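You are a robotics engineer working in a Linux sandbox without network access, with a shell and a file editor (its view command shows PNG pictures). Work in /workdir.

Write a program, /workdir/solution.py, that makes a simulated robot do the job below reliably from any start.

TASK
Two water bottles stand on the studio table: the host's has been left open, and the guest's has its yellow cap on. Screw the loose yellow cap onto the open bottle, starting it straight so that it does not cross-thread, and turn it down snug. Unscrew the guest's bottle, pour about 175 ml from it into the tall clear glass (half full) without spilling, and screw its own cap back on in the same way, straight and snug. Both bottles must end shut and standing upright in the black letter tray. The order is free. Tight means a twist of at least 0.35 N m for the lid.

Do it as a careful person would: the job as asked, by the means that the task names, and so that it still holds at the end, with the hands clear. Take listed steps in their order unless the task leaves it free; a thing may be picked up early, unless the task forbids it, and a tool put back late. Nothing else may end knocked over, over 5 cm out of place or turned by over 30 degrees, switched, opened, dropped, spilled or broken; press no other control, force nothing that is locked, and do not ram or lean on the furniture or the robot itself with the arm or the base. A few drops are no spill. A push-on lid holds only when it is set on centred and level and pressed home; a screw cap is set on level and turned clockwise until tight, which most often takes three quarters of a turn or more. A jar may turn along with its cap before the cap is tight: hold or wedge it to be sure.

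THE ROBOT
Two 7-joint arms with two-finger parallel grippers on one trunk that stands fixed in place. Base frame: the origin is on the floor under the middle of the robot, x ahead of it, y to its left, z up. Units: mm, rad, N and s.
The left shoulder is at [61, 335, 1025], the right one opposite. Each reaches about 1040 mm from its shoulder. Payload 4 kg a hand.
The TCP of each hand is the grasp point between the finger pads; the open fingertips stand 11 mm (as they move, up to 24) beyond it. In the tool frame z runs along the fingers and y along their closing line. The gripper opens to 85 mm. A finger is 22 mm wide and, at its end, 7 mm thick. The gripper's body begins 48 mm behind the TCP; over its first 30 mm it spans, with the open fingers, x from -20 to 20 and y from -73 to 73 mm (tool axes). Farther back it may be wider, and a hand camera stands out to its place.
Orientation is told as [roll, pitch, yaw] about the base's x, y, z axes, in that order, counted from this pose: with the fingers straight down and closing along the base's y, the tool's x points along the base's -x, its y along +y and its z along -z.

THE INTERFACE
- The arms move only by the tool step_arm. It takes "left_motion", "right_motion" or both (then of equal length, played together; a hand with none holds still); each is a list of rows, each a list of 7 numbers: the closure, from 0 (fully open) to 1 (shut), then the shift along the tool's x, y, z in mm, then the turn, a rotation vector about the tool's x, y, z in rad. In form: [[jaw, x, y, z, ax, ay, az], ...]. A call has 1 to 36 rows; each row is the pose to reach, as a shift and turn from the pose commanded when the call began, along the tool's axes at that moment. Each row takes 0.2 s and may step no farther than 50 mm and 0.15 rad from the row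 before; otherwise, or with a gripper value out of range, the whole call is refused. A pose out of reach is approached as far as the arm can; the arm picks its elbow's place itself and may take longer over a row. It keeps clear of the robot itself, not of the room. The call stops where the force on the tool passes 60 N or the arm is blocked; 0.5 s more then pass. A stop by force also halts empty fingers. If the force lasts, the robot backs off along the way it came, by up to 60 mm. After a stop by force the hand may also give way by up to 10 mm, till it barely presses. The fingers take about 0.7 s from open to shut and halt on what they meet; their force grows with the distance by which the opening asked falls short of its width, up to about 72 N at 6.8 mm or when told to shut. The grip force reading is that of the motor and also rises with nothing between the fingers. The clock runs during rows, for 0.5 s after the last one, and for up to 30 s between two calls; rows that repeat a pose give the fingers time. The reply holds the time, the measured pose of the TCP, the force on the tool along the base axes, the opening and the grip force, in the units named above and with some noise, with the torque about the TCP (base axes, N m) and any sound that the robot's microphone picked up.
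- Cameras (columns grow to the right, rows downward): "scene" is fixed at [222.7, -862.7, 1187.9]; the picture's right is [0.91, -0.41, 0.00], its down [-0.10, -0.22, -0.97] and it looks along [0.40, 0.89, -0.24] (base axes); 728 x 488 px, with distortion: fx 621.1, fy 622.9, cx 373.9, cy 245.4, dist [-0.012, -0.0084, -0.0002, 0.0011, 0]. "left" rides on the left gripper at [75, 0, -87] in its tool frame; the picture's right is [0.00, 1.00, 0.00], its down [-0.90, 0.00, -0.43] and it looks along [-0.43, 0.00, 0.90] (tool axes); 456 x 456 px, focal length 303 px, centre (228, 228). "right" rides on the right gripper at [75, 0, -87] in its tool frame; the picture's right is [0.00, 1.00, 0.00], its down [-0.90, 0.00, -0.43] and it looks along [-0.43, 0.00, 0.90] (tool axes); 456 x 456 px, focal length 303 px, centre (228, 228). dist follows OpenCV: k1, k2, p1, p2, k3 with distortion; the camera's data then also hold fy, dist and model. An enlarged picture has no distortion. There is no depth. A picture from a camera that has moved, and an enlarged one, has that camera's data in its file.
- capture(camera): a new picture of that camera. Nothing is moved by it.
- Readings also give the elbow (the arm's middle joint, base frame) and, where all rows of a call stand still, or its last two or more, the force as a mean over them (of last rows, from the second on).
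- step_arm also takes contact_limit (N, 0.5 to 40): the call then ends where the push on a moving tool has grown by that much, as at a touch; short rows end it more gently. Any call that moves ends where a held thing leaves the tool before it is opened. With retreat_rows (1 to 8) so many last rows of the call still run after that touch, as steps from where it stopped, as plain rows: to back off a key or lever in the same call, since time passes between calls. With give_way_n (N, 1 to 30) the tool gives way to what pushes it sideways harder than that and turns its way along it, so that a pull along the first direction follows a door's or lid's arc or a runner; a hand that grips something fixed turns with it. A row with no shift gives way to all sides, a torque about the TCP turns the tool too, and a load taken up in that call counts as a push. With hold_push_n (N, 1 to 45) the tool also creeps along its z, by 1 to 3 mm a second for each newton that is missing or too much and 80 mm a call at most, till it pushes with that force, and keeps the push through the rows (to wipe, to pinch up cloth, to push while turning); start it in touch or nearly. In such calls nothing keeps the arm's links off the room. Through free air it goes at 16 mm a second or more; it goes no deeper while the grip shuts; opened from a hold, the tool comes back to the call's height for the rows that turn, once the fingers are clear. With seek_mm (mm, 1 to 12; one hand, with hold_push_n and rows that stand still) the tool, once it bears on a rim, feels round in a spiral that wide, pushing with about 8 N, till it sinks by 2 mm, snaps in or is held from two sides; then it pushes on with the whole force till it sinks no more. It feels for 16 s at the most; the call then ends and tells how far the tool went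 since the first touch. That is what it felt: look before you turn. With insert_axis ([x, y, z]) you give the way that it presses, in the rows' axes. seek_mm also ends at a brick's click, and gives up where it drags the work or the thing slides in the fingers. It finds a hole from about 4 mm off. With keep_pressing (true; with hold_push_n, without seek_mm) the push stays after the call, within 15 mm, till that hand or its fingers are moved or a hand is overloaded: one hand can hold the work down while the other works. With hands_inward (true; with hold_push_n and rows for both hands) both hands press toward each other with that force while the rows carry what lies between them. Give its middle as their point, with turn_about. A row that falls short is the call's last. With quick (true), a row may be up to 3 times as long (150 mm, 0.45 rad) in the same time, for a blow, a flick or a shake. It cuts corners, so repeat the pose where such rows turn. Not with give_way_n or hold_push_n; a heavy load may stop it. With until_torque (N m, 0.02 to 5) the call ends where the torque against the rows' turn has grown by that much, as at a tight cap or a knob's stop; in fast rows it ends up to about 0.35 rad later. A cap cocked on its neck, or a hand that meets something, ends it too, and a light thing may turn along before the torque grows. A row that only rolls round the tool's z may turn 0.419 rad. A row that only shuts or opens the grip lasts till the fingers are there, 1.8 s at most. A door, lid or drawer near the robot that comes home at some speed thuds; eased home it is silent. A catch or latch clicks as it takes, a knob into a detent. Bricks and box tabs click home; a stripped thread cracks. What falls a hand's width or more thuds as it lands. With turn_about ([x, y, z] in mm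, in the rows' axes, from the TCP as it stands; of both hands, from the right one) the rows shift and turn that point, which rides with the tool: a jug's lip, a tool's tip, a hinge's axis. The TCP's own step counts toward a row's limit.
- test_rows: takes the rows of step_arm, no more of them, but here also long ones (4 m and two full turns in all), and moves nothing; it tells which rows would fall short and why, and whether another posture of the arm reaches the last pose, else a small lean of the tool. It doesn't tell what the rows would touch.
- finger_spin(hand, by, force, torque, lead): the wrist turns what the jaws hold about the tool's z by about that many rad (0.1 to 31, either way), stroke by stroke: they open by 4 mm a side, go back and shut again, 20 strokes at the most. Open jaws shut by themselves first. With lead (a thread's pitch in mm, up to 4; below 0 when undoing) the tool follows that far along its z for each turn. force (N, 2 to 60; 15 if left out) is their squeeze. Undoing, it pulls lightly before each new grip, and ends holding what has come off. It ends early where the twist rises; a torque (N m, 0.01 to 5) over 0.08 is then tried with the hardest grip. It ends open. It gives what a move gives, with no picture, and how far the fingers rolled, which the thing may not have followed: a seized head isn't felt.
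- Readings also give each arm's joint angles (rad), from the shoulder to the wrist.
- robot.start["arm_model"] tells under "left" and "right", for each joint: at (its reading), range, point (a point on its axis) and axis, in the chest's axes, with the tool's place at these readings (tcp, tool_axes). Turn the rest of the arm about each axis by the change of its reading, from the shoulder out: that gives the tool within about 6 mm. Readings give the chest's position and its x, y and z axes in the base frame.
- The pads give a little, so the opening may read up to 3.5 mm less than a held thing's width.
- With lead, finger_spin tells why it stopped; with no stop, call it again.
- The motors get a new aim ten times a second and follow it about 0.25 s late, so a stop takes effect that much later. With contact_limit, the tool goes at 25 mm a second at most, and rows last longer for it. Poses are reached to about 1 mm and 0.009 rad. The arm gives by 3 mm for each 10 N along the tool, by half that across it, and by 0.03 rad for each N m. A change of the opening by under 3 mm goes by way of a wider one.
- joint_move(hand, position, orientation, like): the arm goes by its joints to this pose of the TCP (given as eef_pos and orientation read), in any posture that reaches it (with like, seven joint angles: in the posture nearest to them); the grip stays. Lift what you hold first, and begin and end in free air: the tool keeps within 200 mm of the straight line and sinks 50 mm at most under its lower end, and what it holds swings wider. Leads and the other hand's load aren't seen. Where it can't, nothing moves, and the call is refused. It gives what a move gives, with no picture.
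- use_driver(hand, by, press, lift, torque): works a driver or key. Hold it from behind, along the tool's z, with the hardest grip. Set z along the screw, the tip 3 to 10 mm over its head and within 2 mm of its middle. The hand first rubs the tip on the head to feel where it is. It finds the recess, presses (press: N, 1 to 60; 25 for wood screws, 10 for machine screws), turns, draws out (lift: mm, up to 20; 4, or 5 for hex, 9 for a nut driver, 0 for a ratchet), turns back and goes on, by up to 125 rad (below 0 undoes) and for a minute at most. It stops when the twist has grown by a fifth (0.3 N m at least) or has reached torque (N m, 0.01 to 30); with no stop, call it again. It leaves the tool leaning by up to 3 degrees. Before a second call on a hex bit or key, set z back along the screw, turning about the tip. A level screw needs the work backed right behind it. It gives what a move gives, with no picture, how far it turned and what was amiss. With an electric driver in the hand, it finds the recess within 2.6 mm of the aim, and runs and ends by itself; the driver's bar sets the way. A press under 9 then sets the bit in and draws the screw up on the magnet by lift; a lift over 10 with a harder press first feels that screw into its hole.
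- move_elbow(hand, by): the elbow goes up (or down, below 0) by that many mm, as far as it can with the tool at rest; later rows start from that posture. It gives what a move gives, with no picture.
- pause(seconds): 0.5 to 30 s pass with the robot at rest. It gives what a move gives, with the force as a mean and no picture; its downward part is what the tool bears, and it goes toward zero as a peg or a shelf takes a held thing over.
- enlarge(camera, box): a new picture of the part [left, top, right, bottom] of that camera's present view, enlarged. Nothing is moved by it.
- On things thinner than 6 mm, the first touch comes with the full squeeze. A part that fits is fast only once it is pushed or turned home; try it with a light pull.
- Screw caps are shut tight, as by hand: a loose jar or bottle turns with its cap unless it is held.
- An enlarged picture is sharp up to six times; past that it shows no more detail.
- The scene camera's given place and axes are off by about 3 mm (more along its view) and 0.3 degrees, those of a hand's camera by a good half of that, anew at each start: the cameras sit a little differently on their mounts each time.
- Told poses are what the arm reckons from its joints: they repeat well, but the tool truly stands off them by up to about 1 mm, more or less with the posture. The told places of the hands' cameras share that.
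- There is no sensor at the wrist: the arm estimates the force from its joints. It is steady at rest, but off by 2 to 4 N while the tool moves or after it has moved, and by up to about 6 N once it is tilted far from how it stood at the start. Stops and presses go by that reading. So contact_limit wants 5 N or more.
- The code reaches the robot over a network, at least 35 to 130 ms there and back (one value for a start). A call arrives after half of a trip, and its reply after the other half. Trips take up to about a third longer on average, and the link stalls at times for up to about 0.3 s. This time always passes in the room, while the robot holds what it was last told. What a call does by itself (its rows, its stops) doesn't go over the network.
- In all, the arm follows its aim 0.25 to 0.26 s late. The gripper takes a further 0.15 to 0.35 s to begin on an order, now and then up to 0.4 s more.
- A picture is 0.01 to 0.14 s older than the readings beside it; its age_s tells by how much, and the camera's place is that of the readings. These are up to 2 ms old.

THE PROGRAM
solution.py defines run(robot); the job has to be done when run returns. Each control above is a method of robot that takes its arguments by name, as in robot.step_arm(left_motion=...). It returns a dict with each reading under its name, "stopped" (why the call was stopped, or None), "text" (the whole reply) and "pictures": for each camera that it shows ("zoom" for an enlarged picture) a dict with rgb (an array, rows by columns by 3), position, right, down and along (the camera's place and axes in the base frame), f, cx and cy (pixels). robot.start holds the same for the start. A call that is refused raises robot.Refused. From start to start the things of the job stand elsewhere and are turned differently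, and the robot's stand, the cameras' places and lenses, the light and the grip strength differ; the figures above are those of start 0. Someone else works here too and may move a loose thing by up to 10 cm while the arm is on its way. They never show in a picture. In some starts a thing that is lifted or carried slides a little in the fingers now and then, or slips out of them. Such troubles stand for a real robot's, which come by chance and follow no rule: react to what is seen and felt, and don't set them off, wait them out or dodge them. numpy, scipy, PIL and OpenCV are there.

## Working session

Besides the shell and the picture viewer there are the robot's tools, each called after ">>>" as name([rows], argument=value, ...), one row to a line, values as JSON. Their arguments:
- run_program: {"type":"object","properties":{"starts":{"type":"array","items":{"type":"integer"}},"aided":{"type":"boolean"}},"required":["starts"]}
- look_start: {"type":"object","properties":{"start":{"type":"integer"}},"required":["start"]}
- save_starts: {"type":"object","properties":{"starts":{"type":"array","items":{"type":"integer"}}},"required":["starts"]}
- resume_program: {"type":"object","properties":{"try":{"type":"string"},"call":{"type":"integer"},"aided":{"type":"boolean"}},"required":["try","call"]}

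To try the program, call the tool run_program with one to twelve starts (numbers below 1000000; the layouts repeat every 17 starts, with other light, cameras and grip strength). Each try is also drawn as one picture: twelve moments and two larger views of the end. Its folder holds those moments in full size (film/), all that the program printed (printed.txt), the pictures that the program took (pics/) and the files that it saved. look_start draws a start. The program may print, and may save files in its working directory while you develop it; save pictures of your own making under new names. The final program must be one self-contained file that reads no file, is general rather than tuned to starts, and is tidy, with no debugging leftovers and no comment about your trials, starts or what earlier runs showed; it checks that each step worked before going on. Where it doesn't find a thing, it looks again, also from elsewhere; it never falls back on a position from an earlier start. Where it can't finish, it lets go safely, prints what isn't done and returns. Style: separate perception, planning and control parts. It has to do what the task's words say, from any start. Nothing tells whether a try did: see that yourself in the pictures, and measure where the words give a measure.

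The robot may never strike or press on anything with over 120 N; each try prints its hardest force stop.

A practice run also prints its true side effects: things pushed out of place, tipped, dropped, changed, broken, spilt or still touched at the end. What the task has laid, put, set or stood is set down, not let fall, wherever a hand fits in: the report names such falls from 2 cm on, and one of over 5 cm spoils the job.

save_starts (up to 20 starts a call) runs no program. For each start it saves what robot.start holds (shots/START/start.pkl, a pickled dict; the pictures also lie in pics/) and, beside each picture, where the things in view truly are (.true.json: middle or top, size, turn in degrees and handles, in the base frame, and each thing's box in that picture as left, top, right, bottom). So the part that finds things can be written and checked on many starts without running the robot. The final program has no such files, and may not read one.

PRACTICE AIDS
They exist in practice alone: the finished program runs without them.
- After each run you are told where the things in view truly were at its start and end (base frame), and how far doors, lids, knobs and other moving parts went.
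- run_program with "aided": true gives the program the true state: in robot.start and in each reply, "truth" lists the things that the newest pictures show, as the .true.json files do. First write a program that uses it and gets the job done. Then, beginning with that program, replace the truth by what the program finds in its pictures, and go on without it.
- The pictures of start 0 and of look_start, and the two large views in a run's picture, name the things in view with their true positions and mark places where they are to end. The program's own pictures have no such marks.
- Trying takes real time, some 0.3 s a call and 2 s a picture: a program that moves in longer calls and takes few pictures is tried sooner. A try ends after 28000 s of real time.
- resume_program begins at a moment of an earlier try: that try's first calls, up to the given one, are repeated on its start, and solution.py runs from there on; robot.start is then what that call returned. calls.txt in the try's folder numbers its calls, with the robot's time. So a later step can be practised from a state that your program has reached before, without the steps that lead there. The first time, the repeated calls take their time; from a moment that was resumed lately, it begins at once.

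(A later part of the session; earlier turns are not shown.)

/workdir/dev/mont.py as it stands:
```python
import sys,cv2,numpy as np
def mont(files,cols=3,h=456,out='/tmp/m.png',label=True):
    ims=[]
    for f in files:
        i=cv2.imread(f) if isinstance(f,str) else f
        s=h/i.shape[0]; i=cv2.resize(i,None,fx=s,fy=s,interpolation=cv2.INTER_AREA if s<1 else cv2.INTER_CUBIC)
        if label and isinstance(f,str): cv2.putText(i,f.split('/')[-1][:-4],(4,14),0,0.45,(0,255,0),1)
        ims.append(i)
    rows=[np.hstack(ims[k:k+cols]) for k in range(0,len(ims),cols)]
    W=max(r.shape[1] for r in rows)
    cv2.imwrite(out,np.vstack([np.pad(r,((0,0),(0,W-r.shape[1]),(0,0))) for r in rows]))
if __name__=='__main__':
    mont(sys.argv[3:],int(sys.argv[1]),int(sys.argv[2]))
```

```bash
cd /workdir && cat src/p6*.py
```

```text
SURVEY_AREA = ((250.0, -650.0), (880.0, 720.0))
POUR_LEVEL = GLASS_FLOOR + 175e3 / (np.pi * GLASS_BORE ** 2)
LEVEL_PER_TILT = 8.5 / deg(1)
THREAD_LEAD = 4.0 / (2 * np.pi)
SNUG = 0.55
ATTEMPTS = 5


class Job:
    """What is known of the table, and the steps of the job."""

    def __init__(self, robot):
        readings = dict(robot.start)
        self.mishaps = (Trouble, robot.Refused)
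        self.left, self.right = (Hand(robot, side, readings) for side in ("left", "right"))
        self.host = Thing("host's bottle", OPEN_NECK)
        self.guest = Thing("guest's bottle", SHUT_NECK)
        self.caps = {self.host: Thing("host's cap", CAP), self.guest: Thing("guest's cap", CAP)}
        self.tray = self.glass = self.cap_place = None
        self.level = GLASS_FLOOR
        self.served = self.calibrated = False
        self.snug = {self.guest}

    # Finding things

    def floor_at(self, point):
        return TRAY_FLOOR if self.tray and self.tray.contains(point) else TABLE

    def obstacles(self, *apart_from):
        standing = [b.foot for b in (self.host, self.guest) if b not in apart_from]
        return [foot for foot in (*standing, self.glass) if foot is not None]

    def in_tray(self, bottle):
        return self.tray.contains(bottle.foot, BOTTLE_RADIUS + 5)

    def rest(self, hand):
        pose = rest_pose(hand.side, self.tray)
        if np.linalg.norm(hand.position - pose[0]) > 10:
            hand.withdraw()
            hand.swing(*pose)

    def spot(self, hand, thing, view=None):
        """Look for a thing from where the hand is, first at its last place; True if it was found."""
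        def places():
            if thing.foot is not None:
                yield thing.foot
            found = yellow_candidates(view or hand.eye.wide(), thing.shape, TABLE)
            if thing.foot is not None:
                found.sort(key=lambda foot: gap(foot, thing.foot))
            others = [b.foot for b in (self.host, self.guest) if b is not thing and b.foot is not None]
            yield from [foot for foot in found if room([foot], 0, others) > 5][:3]

        for place in places():
            foot = hand.eye.measure(thing.shape, at_height(place, self.floor_at(place)),
                                    check_top=place is not thing.foot)
            if foot is not None:
                thing.foot = at_height(foot, self.floor_at(foot))
                return True
        return False

    def look_round(self, thing):
        """Take both hands from lookout to lookout until one of them sees a thing."""
        self.put_back()
        hands = (self.left, self.right) if thing.foot[1] > 0 else (self.right, self.left)
        for hand in hands:
            self.rest(hand)
        for hand in hands:
            for pose in lookouts(hand.side):
                hand.swing(*pose)
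                if self.spot(hand, thing):
                    self.rest(hand)
                    return
            self.rest(hand)
        raise Trouble(f"the {thing.name} is nowhere to be seen")

    def home_in(self, hand, thing, pose_over):
        """Bring a hand over a thing until a look from there finds it where it was expected."""
        for _ in range(5):
            expected = thing.foot
            hand.swing(*pose_over(expected))
            if not self.spot(hand, thing):
                self.look_round(thing)
            elif gap(thing.foot, expected) < 12:
                return
            print(f"The {thing.name} is {gap(thing.foot, expected):.0f} mm from where it was.")
        raise Trouble(f"the {thing.name} does not stay in its place")

    def survey(self):
        """Find the bottles, the loose cap, the tray and the glass."""
        things, views = (self.host, self.guest, self.caps[self.host]), []
        for index in range(len(lookouts("left"))):
            for hand in (self.left, self.right):
                (hand.go if index else hand.swing)(*lookouts(hand.side)[index])
                views.append(hand.eye.wide())
                for thing in things:
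                    if thing.foot is None:
                        self.spot(hand, thing, views[-1])
            if index == 0:
                continue
            if self.tray is None:
                self.tray = locate_tray(views, *SURVEY_AREA, deg(np.arange(-45, 45.1, 1.5)))
            if self.tray and all(thing.foot is not None for thing in things) and self.pick_glass(views):
                return
        raise Trouble("not everything that the job needs is in sight")

    def look_into(self, place, reach):
        """Let the empty left hand look down into what may be the glass; returns whether it is."""
        if place[1] < 100:
            self.rest(self.right)
        self.left.swing(*aim(at_height(place - [70, 0, 0], SAFE_HEIGHT + 20), place + GLASS_HEIGHT * UP))
        foot = self.left.eye.measure_glass(place, reach)
        if foot is not None:
            self.glass = foot
        return foot is not None

    def pick_glass(self, views):
        """Try the places that look most like the glass in some views."""
        bottles = [self.host.foot, self.guest.foot]
        places = [foot for score, foot in glass_candidates(views, *SURVEY_AREA, 1.5)
                  if score > 0.15 and room([foot], 0, bottles) > 20 and not self.tray.contains(foot)]
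        return any(self.look_into(place, 12) for place in places[:3])

    def find_glass(self):
        """Make sure of the glass's place with the empty left hand."""
        if self.look_into(self.glass, 25):
            return
        views = []
        for pose in lookouts("left"):
            self.left.swing(*pose)
            views.append(self.left.eye.wide())
            if len(views) > 1 and self.pick_glass(views):
                return
        raise Trouble("the glass is nowhere to be seen")

    def check_tray(self):
        """Let the resting right hand look at the tray again; returns whether it has been moved."""
        old = self.tray
        tray = locate_tray([self.right.eye.wide()], old.centre[:2] - 350, old.centre[:2] + 350,
                           old.yaw + deg(np.arange(-30, 30.1, 1.5)))
        if tray and (gap(tray.centre, old.centre) > 12 or abs(tray.yaw - old.yaw) > deg(4)):
            print("The tray has been moved.")
            self.tray = tray
        return self.tray is not old

    # Holding and carrying bottles

    def hold(self, bottle):
        """Grip a standing bottle's body with the left hand."""
        hand = self.left
        hand.release(OPEN)
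        self.home_in(hand, bottle, lambda foot: hold_poses(foot, plan_hold(foot, self.obstacles(bottle)))[0])
        hand.go(*hold_poses(bottle.foot, hand.yaw)[1])
        self.close_on(bottle)

    def close_on(self, bottle):
        """Centre the open left hand on the bottle that stands before or in it, and grip."""
        hand = self.left
        foot = hand.eye.measure(bottle.shape, bottle.foot)
        if foot is None:
            raise Trouble(f"the {bottle.name} is not in front of the left hand")
        bottle.foot = at_height(foot, bottle.foot[2])
        hand.creep(*hold_poses(bottle.foot, hand.yaw)[2])
        hand.take(bottle, ON_BODY)
        hand.learn_load()

    def regrip(self, bottle):
        """Let a bottle that has just been set down find its own upright, and hold it again."""
        self.left.release(ROUND_BODY)
        self.left.pause(0.7)
        self.close_on(bottle)

    def hold_by_cap(self, bottle):
        """Grip a shut bottle's cap from above with the left hand."""
        hand, height = self.left, CAP_SEAT + CAP_GRIP - 2
        hand.release(ROUND_CAP)
        self.home_in(hand, bottle, lambda foot: (at_height(foot, SAFE_HEIGHT - 20), top_frame(0)))
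        hand.go(bottle.foot + (height + 35) * UP, top_frame(0))
        foot = hand.eye.measure(bottle.shape, bottle.foot)
        if foot is None:
            raise Trouble(f"the {bottle.name} is not under the left hand")
        bottle.foot = at_height(foot, bottle.foot[2])
        hand.creep(bottle.foot + height * UP, top_frame(0))
        hand.take(bottle, HARD_ON_CAP)
        hand.learn_load()

    def lift(self, bottle):
        """Raise the held bottle a little and see that it has come along."""
        hand = self.left
        hand.carry([at_height(hand.load_foot, LOW_CARRY)])
        hand.check_load()
        if hand.load.has_slid(10 if hand.sideways else 5, deg(12)):
            raise Trouble(f"the {bottle.name} is sliding out of the left hand")

    def put_in_tray(self, bottle):
        """Carry the held bottle to a place in the tray where both hands can work on it."""
        hand, wish = self.left, (50, -100) if bottle is self.host else (0, 60)
        self.check_tray()
        self.lift(bottle)
        for _ in range(3):
            foot, yaw = plan_spot(self.tray, wish, self.obstacles(bottle))
            yaw = yaw if hand.sideways else hand.yaw
            route = plan_route(hand.load_foot, foot, (hand.yaw, yaw), self.tray,
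                               self.obstacles(bottle), hand.sideways)
            if abs(route[0][2] - hand.load_foot[2]) > 10:
                hand.carry(route[:1])
            hand.carry(route[1:], yaw)
            if not self.check_tray():
                hand.set_down(foot)
                return
        raise Trouble("the tray does not stay in its place")

    def hold_in_tray(self, bottle):
        """End with the bottle standing in the tray and the left hand round it."""
        hand = self.left
        if hand.load:
            return
        self.rest(self.right)
        by_cap = top_slack("left", bottle.foot, (980, SAFE_HEIGHT - 20)) > 0.1
        if not self.in_tray(bottle) and bottle.shape is SHUT_NECK and by_cap:
            self.find_glass()
            self.hold_by_cap(bottle)
            self.put_in_tray(bottle)
            hand.release(ROUND_CAP)
            hand.withdraw()
        if bottle is self.guest:
            self.find_glass()
        self.hold(bottle)
        if not self.in_tray(bottle):
            self.put_in_tray(bottle)
            self.regrip(bottle)

    def put_back(self):
        """Stand what the left hand holds on the spot, or else where it last stood, and let go."""
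        hand = self.left
        if hand.load:
            bottle, here = hand.load.thing, hand.load_foot
            clear = (self.tray.contains(here, BOTTLE_RADIUS + 8)
                     and room([here], BOTTLE_RADIUS, self.obstacles(bottle)) > 0)
            if not clear and gap(here, bottle.foot) > 10:
                height = max(here[2], HIGH_CARRY + 10)
                hand.carry([at_height(here, height)])
                hand.carry([at_height(bottle.foot, height)])
            hand.feel_down(self.floor_at(hand.load_foot))
        hand.withdraw()

    # Caps

    def measure_neck(self, bottle):
        """Where the held bottle stands, as the right hand sees it from above."""
        foot = self.right.eye.measure(bottle.shape, bottle.foot, self.left.load_axes, SQUEEZED)
        if foot is None:
            raise Trouble(f"the neck of the {bottle.name} cannot be made out")
        return foot

    def calibrate(self, bottle):
        """Find where the right camera truly sits, from two looks at a neck with the wrist rolled."""
        hand = self.right
        first, first_frame = self.measure_neck(bottle), hand.frame
        hand.follow(hand.roll_poses(-2.8, 0.14))
        second = self.measure_neck(bottle)
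        error = np.linalg.solve((first_frame - hand.frame)[:2, :2], (first - second)[:2])
        if np.linalg.norm(error) > 5:
            raise Trouble(f"two looks at the {bottle.name} do not agree")
        hand.eye.shift[:2] -= error
        bottle.foot = at_height(first - first_frame[:, :2] @ error, bottle.foot[2])
        self.calibrated = True

    def pick_cap(self, cap):
        """Pick a lying cap up with the right hand."""
        hand = self.right
        hand.release(ROUND_CAP)
        self.home_in(hand, cap, lambda foot: (
            at_height(foot, SAFE_HEIGHT), top_frame(plan_cap_pick(foot, self.tray, self.obstacles()))))
        frame = top_frame(hand.yaw)
        hand.go(cap.foot + (CAP_GRIP + 40) * UP, frame)
        foot = hand.eye.measure(CAP, cap.foot)
        if foot is None:
            raise Trouble(f"the {cap.name} is not under the right hand")
        self.cap_place = cap.foot = at_height(foot, cap.foot[2])
        hand.creep(cap.foot + CAP_GRIP * UP, frame)
        hand.take(cap, ON_CAP)
        hand.learn_load()
        hand.go(hand.position + 15 * UP)
        hand.check_load()
        if hand.load.has_slid(3, deg(5)):
            hand.feel_down(cap.foot[2])
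            raise Trouble(f"the {cap.name} was sliding out of the right hand")
        hand.withdraw()

    def fetch_cap(self, bottle):
        """Get the held bottle's cap into the right hand, from its neck or from where it lies."""
        hand, cap = self.right, self.caps[bottle]
        ahead = bearing(SHOULDERS["right"], bottle.foot)
        hand.swing(bottle.foot + (CAP_SEAT + CAP_GRIP + HOVER) * UP, top_frame(ahead + 1.4))
        if yellow_on_top(hand.eye.close(bottle.foot + MOUTH_HEIGHT * UP, 64), bottle.foot):
            self.unscrew(bottle)
            return
        bottle.shape = OPEN_NECK
        if not self.calibrated:
            self.calibrate(bottle)
        hand.withdraw()
        self.pick_cap(cap)

    def grip_on_neck(self, bottle, roll, jaw):
        """Roll the opened right hand round the cap on a neck, and grip it level and centred."""
        hand, cap = self.right, self.caps[bottle]
        cap.foot = at_height(bottle.foot, hand.load_foot[2])
        hand.release(LOOSE_ON_CAP)
        hand.go(cap.foot + CAP_GRIP * UP, top_frame(hand.yaw))
        if roll:
            hand.follow(hand.roll_poses(roll, 0.14))
        hand.take(cap, jaw)

    def unscrew(self, bottle):
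        """Take the cap off the held bottle with the right hand."""
        hand, cap = self.right, self.caps[bottle]
        frame = top_frame(bearing(SHOULDERS["right"], bottle.foot) - 2.6)
        hand.release(LOOSE_ON_CAP)
        hand.swing(at_height(bottle.foot, SAFE_HEIGHT), frame)
        hand.go(bottle.foot + (CAP_SEAT + CAP_GRIP + 40) * UP, frame)
        bottle.foot = at_height(self.measure_neck(bottle), bottle.foot[2])
        cap.foot = bottle.foot + CAP_SEAT * UP
        hand.creep(cap.foot + CAP_GRIP * UP, frame)
        hand.take(cap, HARD_ON_CAP)
        hand.learn_load()
        self.snug.discard(bottle)
        bottle.shape = OPEN_NECK
        for _ in range(3):
            hand.follow(hand.roll_poses(0.4, 0.05, THREAD_LEAD))
            hand.follow(hand.roll_poses(4.8, 0.14, THREAD_LEAD + 0.2))
            if not hand.feel(hand.position + 14 * UP, limit=8):
                break
            self.grip_on_neck(bottle, -5.2, HARD_ON_CAP)
        else:
            raise Trouble(f"the cap does not come off the {bottle.name}")
        hand.go(hand.position + (HOVER - 14) * UP)
        hand.check_load()
        bottle.foot = at_height(self.measure_neck(bottle), bottle.foot[2])
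        self.left.load.foot = self.left.frame.T @ (bottle.foot - self.left.position) * [1, 0, 1]
        self.left.learn_load()
        hand.withdraw()

    def seat_cap(self, bottle):
        """Set the held cap level and centred on the held bottle's neck."""
        hand, yaw = self.right, bearing(SHOULDERS["right"], bottle.foot) + 2.6
        hand.swing(at_height(bottle.foot, SAFE_HEIGHT), top_frame(yaw))
        hand.check_load()
        hand.go(*hand.pose_for(bottle.foot + (CAP_SEAT + HOVER) * UP, yaw))
        bottle.foot = at_height(self.measure_neck(bottle), bottle.foot[2])
        above = bottle.foot + (MOUTH_HEIGHT + 4) * UP
        hand.go(*hand.pose_for(above + 8 * UP, yaw))
        hand.check_load()
        hand.go_exactly(*hand.pose_for(above, yaw))
        for _ in range(3):
            met = hand.feel(*hand.pose_for(bottle.foot + (CAP_SEAT - 3) * UP, yaw), step=1.0)
            if met and hand.load_foot[2] < bottle.foot[2] + CAP_SEAT + 7.3:
                break
        else:
            raise Trouble(f"the cap does not go onto the {bottle.name}")
        if hand.load.has_slid(2.5, deg(3)):
            self.grip_on_neck(bottle, 0.0, ON_CAP)

    def run_down(self, bottle):
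        """Turn the seated cap clockwise to the end of its thread; returns by how much."""
        hand, turned = self.right, 0.0
        for _ in range(3):
            for angle, step in ((4.1, 0.14), (1.2, 0.04)):
                start = hand.yaw
                stopped = hand.play(hand.roll_poses(-angle, step), hold_push_n=6, until_torque=0.45)
                turned += (start - hand.yaw + 0.3) % (2 * np.pi) - 0.3
                if stopped:
                    return turned
            self.grip_on_neck(bottle, 5.3, ON_CAP)
        raise Trouble(f"the cap does not take the thread of the {bottle.name}")

    def tighten(self, bottle):
        """Turn the cap on in small steps until the hand feels a snug twist at rest."""
        hand = self.right
        hand.pause(0.5)
        slack_twist = hand.read("moment")[2]
        for _ in range(20):
            hand.play(hand.roll_poses(-0.014, 0.03))
            hand.pause(0.5)
            twist = hand.read("moment")[2] - slack_twist
            if twist > SNUG:
                return twist
        raise Trouble(f"the cap of the {bottle.name} does not get snug")

    def shut(self, bottle):
        """End with the bottle in the tray under its own cap, snug, and the hands off it."""
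        hand = self.right
        if hand.load and hand.load.thing is not self.caps[bottle]:
            self.lay_cap_down()
        self.hold_in_tray(bottle)
        if not hand.load:
            self.fetch_cap(bottle)
            self.hold_in_tray(bottle)
        self.seat_cap(bottle)
        turned = self.run_down(bottle)
        if turned < deg(200):
            raise Trouble(f"the cap of the {bottle.name} jams after {np.degrees(turned):.0f} degrees")
        twist = self.tighten(bottle)
        hand.release(LOOSE_ON_CAP)
        hand.go(bottle.foot + (CAP_SEAT + CAP_GRIP + HOVER) * UP)
        self.left.release(OPEN)
        if hand.eye.measure(SHUT_NECK, bottle.foot, check_top=True) is None:
            raise Trouble(f"the cap of the {bottle.name} does not look straight")
        print(f"The {bottle.name} is shut: {np.degrees(turned):.0f} degrees, {twist:.2f} N m.")
        bottle.shape = SHUT_NECK
        self.snug.add(bottle)
        self.rest(hand)
        self.left.withdraw()

    def lay_cap_down(self):
        """Lay the cap that the right hand holds where a cap has lain before."""
        hand, place = self.right, self.cap_place
        if place is None:
            raise Trouble("no free place for a cap is known")
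        hand.swing(at_height(place, SAFE_HEIGHT), top_frame(plan_cap_pick(place, self.tray, self.obstacles())))
        hand.carry([place + 25 * UP])
        hand.feel_down(place[2])
        hand.withdraw()

    # Pouring

    def watch_glass(self):
        """Let the right hand look at the glass; returns whether it stands where it was thought to."""
        eye, near = self.right.eye, self.glass
        foot = eye.measure_glass(near)
        if foot is None:
            places = glass_candidates([eye.wide()], near[:2] - 130, near[:2] + 130, 1.5)[:4]
            found = (eye.measure_glass(place, 12) for _, place in places)
            foot = next((foot for foot in found if foot is not None), None)
        if foot is None:
            raise Trouble("the glass is out of sight")
        if gap(foot, near) < 9:
            return True
        print("The glass has been moved.")
        self.glass = foot
        return False

    def bring_to_glass(self, bottle):
        """Hold the open bottle upright beside the glass's rim; returns the hand's heading."""
        hand = self.left
        self.right.swing(*glass_watch_pose(self.glass, bottle.foot, self.tray))
        self.lift(bottle)
        hand.carry([at_height(hand.load_foot, POUR_CARRY)])
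        for _ in range(5):
            yaw = plan_pour(hand.load, self.glass, hand.position, hand.yaw, [self.host.foot])
            position, frame = pour_pose(hand.load, self.glass, yaw, 0.0)
            hand.carry([position + frame @ hand.load.foot], yaw)
            if not hand.check_load() and self.watch_glass():
                return yaw
        raise Trouble("the bottle and the glass do not stay in their places")

    def tilt(self, yaw, end, step):
        """Turn the held bottle over the glass to a tilt."""
        hand = self.left
        start = np.arctan2(hand.load_axes[:, 2] @ heading(yaw + np.pi / 2), hand.load_axes[2, 2])
        hand.go(*pour_pose(hand.load, self.glass, yaw, start))
        hand.follow([pour_pose(hand.load, self.glass, yaw, start + share * (end - start))
                     for share in ease(abs(end - start) / step)])

    def fill_glass(self, yaw):
        """Tilt on, in ever smaller steps, until the glass shows the wanted level."""
        eye, middle = self.right.eye, self.glass + GLASS_HEIGHT / 2 * UP
        before = eye.close(middle, 190)
        glass = locate_glass(before, self.glass, 15)
        if glass is None or gap(glass, self.glass) > 12:
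            raise Trouble("the glass is not under the bottle")
        tilt = READY_TILT + deg(6)
        while self.level < POUR_LEVEL - 1.5 and tilt < MOST_TILT:
            tilt += np.clip(0.7 * (POUR_LEVEL - self.level) / LEVEL_PER_TILT, deg(0.3), deg(3))
            self.tilt(yaw, tilt, deg(1.2))
            self.left.pause(2.0)
            least = np.interp(np.degrees(tilt), (76, 82, 86), (13, 35, 60))
            self.level = water_level(before, eye.close(middle, 190), glass, max(self.level - 3, least), 118)
            print(f"tilt {np.degrees(tilt):.1f} level {self.level}")
        self.served = True
        return before, glass

    def pour(self, bottle):
        """Pour from the open, held bottle and stand it in the tray again."""
        hand = self.left
        yaw = self.bring_to_glass(bottle)
        try:
            self.tilt(yaw, READY_TILT, deg(4))
            hand.check_load()
            before, glass = self.fill_glass(yaw)
        finally:
            if hand.load:
                self.tilt(yaw, READY_TILT, deg(5))
                hand.pause(1.5)
                self.tilt(yaw, 0.0, deg(4))
        view = self.right.eye.close(self.glass + GLASS_HEIGHT / 2 * UP, 190)
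        self.level = water_level(before, view, glass, self.level - 6, self.level + 12)
        print(f"The glass holds about {np.pi * GLASS_BORE ** 2 * (self.level - GLASS_FLOOR) / 1e3:.0f} ml.")
        self.rest(self.right)
        foot, yaw = bottle.foot, plan_hold(bottle.foot, self.obstacles(bottle))
        if self.check_tray():
            foot, yaw = plan_spot(self.tray, (0, 60), self.obstacles(bottle))
        hand.check_load()
        hand.carry([at_height(foot, POUR_CARRY)], yaw)
        hand.set_down(foot)
        self.regrip(bottle)

    # The job

    def cap_host(self):
        if self.host not in self.snug:
            self.shut(self.host)

    def serve_guest(self):
        bottle, hand = self.guest, self.right
        if self.served:
            return
        if hand.load and hand.load.thing is not self.caps[bottle]:
            self.lay_cap_down()
        self.hold_in_tray(bottle)
        if bottle.shape is SHUT_NECK:
            self.unscrew(bottle)
        elif not hand.load:
            self.fetch_cap(bottle)
            self.hold_in_tray(bottle)
        self.pour(bottle)

    def cap_guest(self):
        if self.guest not in self.snug:
            self.shut(self.guest)

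    def tidy(self):
        """See that both bottles still stand in the tray, and bring back one that does not."""
        self.put_back()
        self.rest(self.left)
        self.rest(self.right)
        self.check_tray()
        for bottle in (self.host, self.guest):
            if not self.spot(self.right, bottle):
                self.look_round(bottle)
            if not self.in_tray(bottle):
                self.hold_in_tray(bottle)
                self.put_back()
                self.rest(self.left)

    def recover(self):
        """Bring both hands to where any step can begin; a cap that is free stays in the hand."""
        hand = self.right
        if hand.load and hand.position[2] < SAFE_HEIGHT - 20 and hand.feel(hand.position + 14 * UP, limit=8):
            hand.release(LOOSE_ON_CAP)
        hand.withdraw()
        if self.tray:
            self.rest(hand)
            self.put_back()

    def persist(self, step):
        """Do a step, beginning it anew when something goes wrong; returns whether it got done."""
        for _ in range(ATTEMPTS):
            try:
                step()
                return True
            except self.mishaps as mishap:
                print(f"Trouble: {mishap}.")
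            for _ in range(3):
                try:
                    self.recover()
                    break
                except self.mishaps as mishap:
                    print(f"Trouble: {mishap}.")
        return False

    def left_undone(self):
        undone = [] if self.served else ["the glass is not poured"]
        for bottle in (self.host, self.guest):
            if bottle not in self.snug:
                undone.append(f"the {bottle.name} has not been shut snug")
            if self.tray is None or bottle.foot is None or not self.in_tray(bottle):
                undone.append(f"the {bottle.name} is not in the tray")
        return undone


def run(robot):
    job = Job(robot)
    checked = job.persist(job.survey)
    if checked:
        for step in (job.cap_host, job.serve_guest, job.cap_guest):
            job.persist(step)
        if job.right.load:
            job.persist(job.lay_cap_down)
        checked = job.persist(job.tidy)
    undone = job.left_undone() + ["the bottles could not be checked"] * (not checked)
    print("Not done: " + "; ".join(undone) + "." if undone else "The job is done.")
```

```bash
cd /workdir && ls dev runs && cat dev/devtail.py dev/build.py dev/rp.py dev/lg.sh dev/sl.py dev/ed.py
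```

```text
dev:
__pycache__
build.py
data.py
devtail.py
e1.py
e2.py
e3.py
e4.py
ed.py
kin.py
lg.sh
lib.py
mont.py
pics.py
reach.py
rp.py
sl.py
survey_prog.py
t_a.py
t_b.py
t_cal.py
t_fit.py
t_glass.py
t_glass2.py
t_lev2.py
t_level.py
t_plan.py
t_plan2.py
t_yellow.py

runs:
002_start0
003_start0
004_start0
005_start0
006_start0
007_start0
008_start1
008_start2
008_start3
008_start4
008_start5
008_start6
009_start10
009_start11
009_start12
009_start13
009_start14
009_start15
009_start16
009_start17
009_start7
009_start8
009_start9
010_start1
010_start3
011_start1
011_start3
012_start1
012_start2
012_start3
013_start2
013_start3
013_start4
013_start5
013_start6


# ======== DEV LOGGING (not part of the final program) ========
import time as _time, sys as _sys, traceback as _tb, builtins as _bi
_log = open('log.txt', 'w'); _T0 = _time.time(); _N = [0]
def _w(s): _log.write(s + '\n'); _log.flush()
def print(*a):
    _w('>>> ' + ' '.join(map(str, a)))
    if not str(a[0]).startswith('tilt'): _bi.print(*a)
def _f(v, n=1): return '[' + ' '.join(f'{x:.{n}f}' for x in np.ravel(v)) + ']'
def _who():
    return '/'.join(f.name for f in _tb.extract_stack()[:-2] if f.name not in ('run', 'call', 'play', 'follow', 'wrapped', '<module>', '<lambda>', 'places') and 'solution' in f.filename)[-60:]
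class _Spy:
    def __init__(s, r): s._r = r; s.start = r.start; s.Refused = r.Refused; s.T = {}
    def __getattr__(s, name):
        def wrapped(**k):
            _N[0] += 1; t = _time.time()
            try: r = getattr(s._r, name)(**k)
            except s.Refused as e: _w(f'{_N[0]} {_who()} {name} REFUSED {e} {str(k)[:200]}'); raise
            o = f'{_N[0]} {_who()} {name}'
            if 'time' in r:
                h = k.get('hand') or ('left' if 'left_motion' in k else 'right' if 'right_motion' in k else None)
                for h in ([h] if h else ['left', 'right']):
                    o += f" {h[0].upper()} p{_f(r[h+'_eef_pos'])} F{_f(r[h+'_ft_force'],0)} Mz{r[h+'_moment'][2]:.2f} w{r[h+'_grip_width']} g{r[h+'_grip_force']:.0f}"
                    if name != 'pause': o += f" q{_f(r[h+'_joint angles'])}"
                o += f" t{r['time']:.0f}/{_time.time()-_T0:.0f}"
                if r['stopped']: o += ' STOP ' + r['stopped'][:150]
                ex = {a: b for a, b in r.items() if 'joints allow' not in a and not a.startswith(('left_', 'right_', 'chest', 'stopped')) and a not in ('text', 'time', 'truth', 'pictures')}
                if ex: o += f' EXTRA {ex}'
            _w(o)
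            for t in r.get('truth', []):
                if t['name'] in ('water bottle', 'lid', 'tall glass', 'letter tray'):
                    key = (t['name'], tuple(t['centre']), t['tilt'])
                    if key not in s.T: s.T[key] = 1; _w(f"      TRUE {t['name']} {t['centre']} tilt {t['tilt']} yaw {t['yaw']}")
            return r
        return wrapped
def _trace(name, fmt):
    f = globals()[name]
    def wrapped(*a, **k):
        r = f(*a, **k); _w(f'      {name} ' + fmt(r, *a)); return r
    globals()[name] = wrapped
_trace('fit_yellow', lambda r, v, sh, foot, *a: f"{len(sh)} {_f(r.foot)} d{_f(r.foot-foot)} tilt {np.degrees(r.tilt):.1f} sup {r.support:.2f}")
_trace('glass_candidates', lambda r, *a: ' '.join(f'{s:.2f}{_f(p[:2],0)}' for s, p in r[:3]))
_trace('locate_tray', lambda r, *a: f'{_f(r.centre)} {np.degrees(r.yaw):.1f}' if r else 'None')
_trace('cheapest', lambda r, o, what: f'{what}: {r}'.replace('\n', ''))
np.set_printoptions(precision=2, suppress=True, linewidth=200)
_run = run
def run(robot):
    try: _run(_Spy(robot))
    except Exception: _w(_tb.format_exc()); _bi.print(_tb.format_exc()[-400:])
    _w(f'END wall {_time.time()-_T0:.0f}')
import glob,sys
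def source(upto='p9'):
    return ''.join(open(f).read() for f in sorted(glob.glob('/workdir/src/p*.py')) if f.split('/')[-1][:2]<=upto)
if __name__=='__main__':
    s=source()
    if 'final' not in sys.argv: s+=open('/workdir/dev/devtail.py').read()
    open('/workdir/solution.py','w').write(s); compile(s,'s','exec'); print(len(s.splitlines()),'lines')
"""pictures of a run by the call number of log.txt"""
import glob,re,sys,pics
def files(run):
    run=run if '/' in run else '/workdir/runs/'+run
    calls=[l.split() for l in open(run+'/log.txt') if re.match(r'\d+ \S+ (capture|enlarge)$',l.strip())]
    fs=[f for f in sorted(glob.glob(run+'/pics/*.png'),key=lambda f:int(f.split('/')[-1].split('_')[0])) if not f.split('/')[-1].startswith('000')]
    return {int(c[0]):(f,c[1]) for c,f in zip(calls,fs)}
def pic(run,n): return pics.load(files(run)[n][0])
if __name__=='__main__':
    from mont import mont
    out=[]
    for a in sys.argv[3:]:
        if ':' in a: run,a=a.split(':')
        out+=[files(run)[int(n)][0] for n in a.split(',')]
    mont(out,int(sys.argv[1]),int(sys.argv[2]))
#!/bin/bash
# lg.sh run from to : compact log between call numbers
awk -v a=$2 -v b=$3 '/^[0-9]+ /{n=$1} n>=a&&n<=b' /workdir/runs/$1/log.txt | grep -v '^ *File\|^    [a-z~]\|^ *[~^]\| enlarge$\| capture$' | sed -E 's/^([0-9]+) [^ ]*\/([^ \/]+\/[^ \/]+) /\1 \2 /; s/step_arm //; s/stopped in row ([0-9]+) \([a-z]+ hand\): /r\1 /; s/^      /   /' | { [ -n "$4" ] && cat || sed -E 's/ q\[[^]]*\]//'; } | cut -c1-190
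"""slides of a run: the log lines round each '>>> ... slid'"""
import sys,re
for run in sys.argv[2:]:
    L=open(f'/workdir/runs/{run}/log.txt').read().split('\n'); k=0
    print('==',run)
    for i,l in enumerate(L):
        if 'has slid' in l and k<int(sys.argv[1]):
            k+=1
            who='lid' if 'cap has' in l else 'water'
            mv=[x for x in L[:i] if re.match(r'\d+ .*(step_arm|joint_move)',x)][-1]
            tr=[x.strip() for x in L[max(0,i-12):i] if 'TRUE '+who in x][-1:]
            m=re.match(r'(\d+) \S*?([^/ ]+/[^/ ]+) \S+ (\S+ p\[[^]]*\]).* (w\S+ g\S+)',mv)
            print(*m.groups(),'|',*tr,'|',L[i-1].strip()[-48:],'|',l[l.index('by'):])
def sub(f,a,b):
    f='/workdir/src/'+f; s=open(f).read(); assert s.count(a)==1,(f,s.count(a),a); open(f,'w').write(s.replace(a,b))
def between(f,a,b,new):
    f='/workdir/src/'+f; s=open(f).read(); i=s.index(a); j=s.index(b,i) if b else len(s); open(f,'w').write(s[:i]+new+s[j:])
```

```bash
cd /workdir && ls runs/013_start3 runs/013_start3/pics | head -120; cat runs/013_start3/printed.txt; cat dev/t_fit.py
```

```text
runs/013_start3:
calls.txt
film
film.png
log.txt
pics
printed.txt
solution.py

runs/013_start3/pics:
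000_left.json
000_left.png
000_right.json
000_right.png
000_scene.json
000_scene.png
001_left.json
001_left.png
002_right.json
002_right.png
005_left.json
005_left.png
006_zoom.json
006_zoom.png
007_zoom.json
007_zoom.png
008_zoom.json
008_zoom.png
011_right.json
011_right.png
012_zoom.json
012_zoom.png
014_left.json
014_left.png
017_right.json
017_right.png
020_zoom.json
020_zoom.png
024_zoom.json
024_zoom.png
027_zoom.json
027_zoom.png
032_zoom.json
032_zoom.png
033_right.json
033_right.png
035_zoom.json
035_zoom.png
038_right.json
038_right.png
040_zoom.json
040_zoom.png
046_zoom.json
046_zoom.png
051_zoom.json
051_zoom.png
053_zoom.json
053_zoom.png
054_zoom.json
054_zoom.png
057_zoom.json
057_zoom.png
062_zoom.json
062_zoom.png
064_zoom.json
064_zoom.png
069_zoom.json
069_zoom.png
071_zoom.json
071_zoom.png
076_zoom.json
076_zoom.png
078_zoom.json
078_zoom.png
080_zoom.json
080_zoom.png
108_zoom.json
108_zoom.png
116_zoom.json
116_zoom.png
119_zoom.json
119_zoom.png
121_zoom.json
121_zoom.png
126_zoom.json
126_zoom.png
127_right.json
127_right.png
129_zoom.json
129_zoom.png
133_right.json
133_right.png
135_zoom.json
135_zoom.png
142_zoom.json
142_zoom.png
145_zoom.json
145_zoom.png
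148_zoom.json
148_zoom.png
152_zoom.json
152_zoom.png
156_zoom.json
156_zoom.png
160_zoom.json
160_zoom.png
166_zoom.json
166_zoom.png
167_zoom.json
167_zoom.png
168_zoom.json
168_zoom.png
172_zoom.json
172_zoom.png
176_zoom.json
176_zoom.png
177_zoom.json
177_zoom.png
180_zoom.json
180_zoom.png
The host's cap has slid by 1.0 mm and 1.2 degrees.
The host's bottle is shut: 273 degrees, 0.59 N m.
The guest's cap has slid by 7.2 mm and 12.3 degrees.
The glass holds about 169 ml.
The guest's bottle has slid by 1.3 mm and 1.3 degrees.
The guest's cap has slid by 2.3 mm and 1.3 degrees.
The guest's cap has slid by 15.6 mm and 13.9 degrees.
Trouble: the cap does not go onto the guest's bottle.
The guest's cap has slid by 4.4 mm and 0.2 degrees.
The guest's cap has slid by 1.5 mm and 5.6 degrees.
Trouble: the cap does not go onto the guest's bottle.
The guest's cap has slid by 5.9 mm and -6.2 degrees.
The guest's cap has slid by 1.6 mm and 4.8 degrees.
Trouble: the cap does not go onto the guest's bottle.
The guest's cap has slid by 13.7 mm and -4.6 degrees.
The guest's cap has slid by 1.4 mm and 2.1 degrees.
Trouble: the cap does not go onto the guest's bottle.
The guest's cap has slid by 11.0 mm and -2.1 degrees.
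The guest's cap has slid by 1.3 mm and 1.3 degrees.
Trouble: the cap does not go onto the guest's bottle.
Not done: the guest's bottle has not been shut snug.
import rp,time,build; exec(build.source('p4'))
from mont import mont
np.set_printoptions(precision=1,suppress=True,linewidth=190)
ims=[]
def t(run,n,shape,foot,true,yaw=None):
    v=View(rp.pic(run,n)); t0=time.time(); ax=np.eye(3) if yaw is None else upright(deg(yaw))
    r=fit_yellow(v,shape,np.array(foot,float),ax,yaw is not None); A=ax@turn([0,1,0],r.tilt)
    print(run,n,'part err',r.foot+shape_middle(shape)*(A[:,2]-UP)-true,f'tilt {np.degrees(r.tilt):.1f} sup {r.support:.2f} {time.time()-t0:.2f}s')
    im=v.rgb[:,:,::-1].astype(np.uint8).copy()
    for p in visible_outline(v,shape,r.foot,A)[0]: cv2.circle(im,tuple(np.round(p).astype(int)),1,(0,0,255),-1)
    ims.append(im)
if __name__=='__main__':
    H=[633,-353,750]
    for n,f in ((11,[634,-352,750]),(16,[637,-354,750]),(36,[639,-348,750]),(38,[636,-355,750])): t('010_start1',n,OPEN_NECK,f,H)
    t('010_start1',5,OPEN_NECK,[510,239,750],[510,241,750]);t('010_start1',7,SHUT_NECK,[507,236,750],[510,241,750]);t('010_start1',8,CAP,[503,-312,750],[500,-320,750])
    H=[584,-368,750]
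    t('010_start3',22,OPEN_NECK,[585,-370,750],H); t('010_start3',26,OPEN_NECK,[584,-368,750],H,-55); t('010_start3',29,OPEN_NECK,[587,-373,784],[584,-368,784.5],-55)
    t('010_start3',34,OPEN_NECK,[616,-146,778],[615,-146,774.5],-40); t('010_start3',39,OPEN_NECK,[597,-131,754],[601,-135,754])
    mont([ims[i] for i in (0,2,7,8,10,11)],6,330)
```

```bash
cd /workdir/dev && python3 rp.py 4 400 013_start3:62,64,69,71,76,78,80,108 013_start3:142,145,148,152 && ./lg.sh 013_start3 48 112
```

```text
Traceback (most recent call last):
  File "/workdir/dev/rp.py", line 14, in <module>
    out+=[files(run)[int(n)][0] for n in a.split(',')]
          ~~~~~~~~~~^^^^^^^^
KeyError: 62
```

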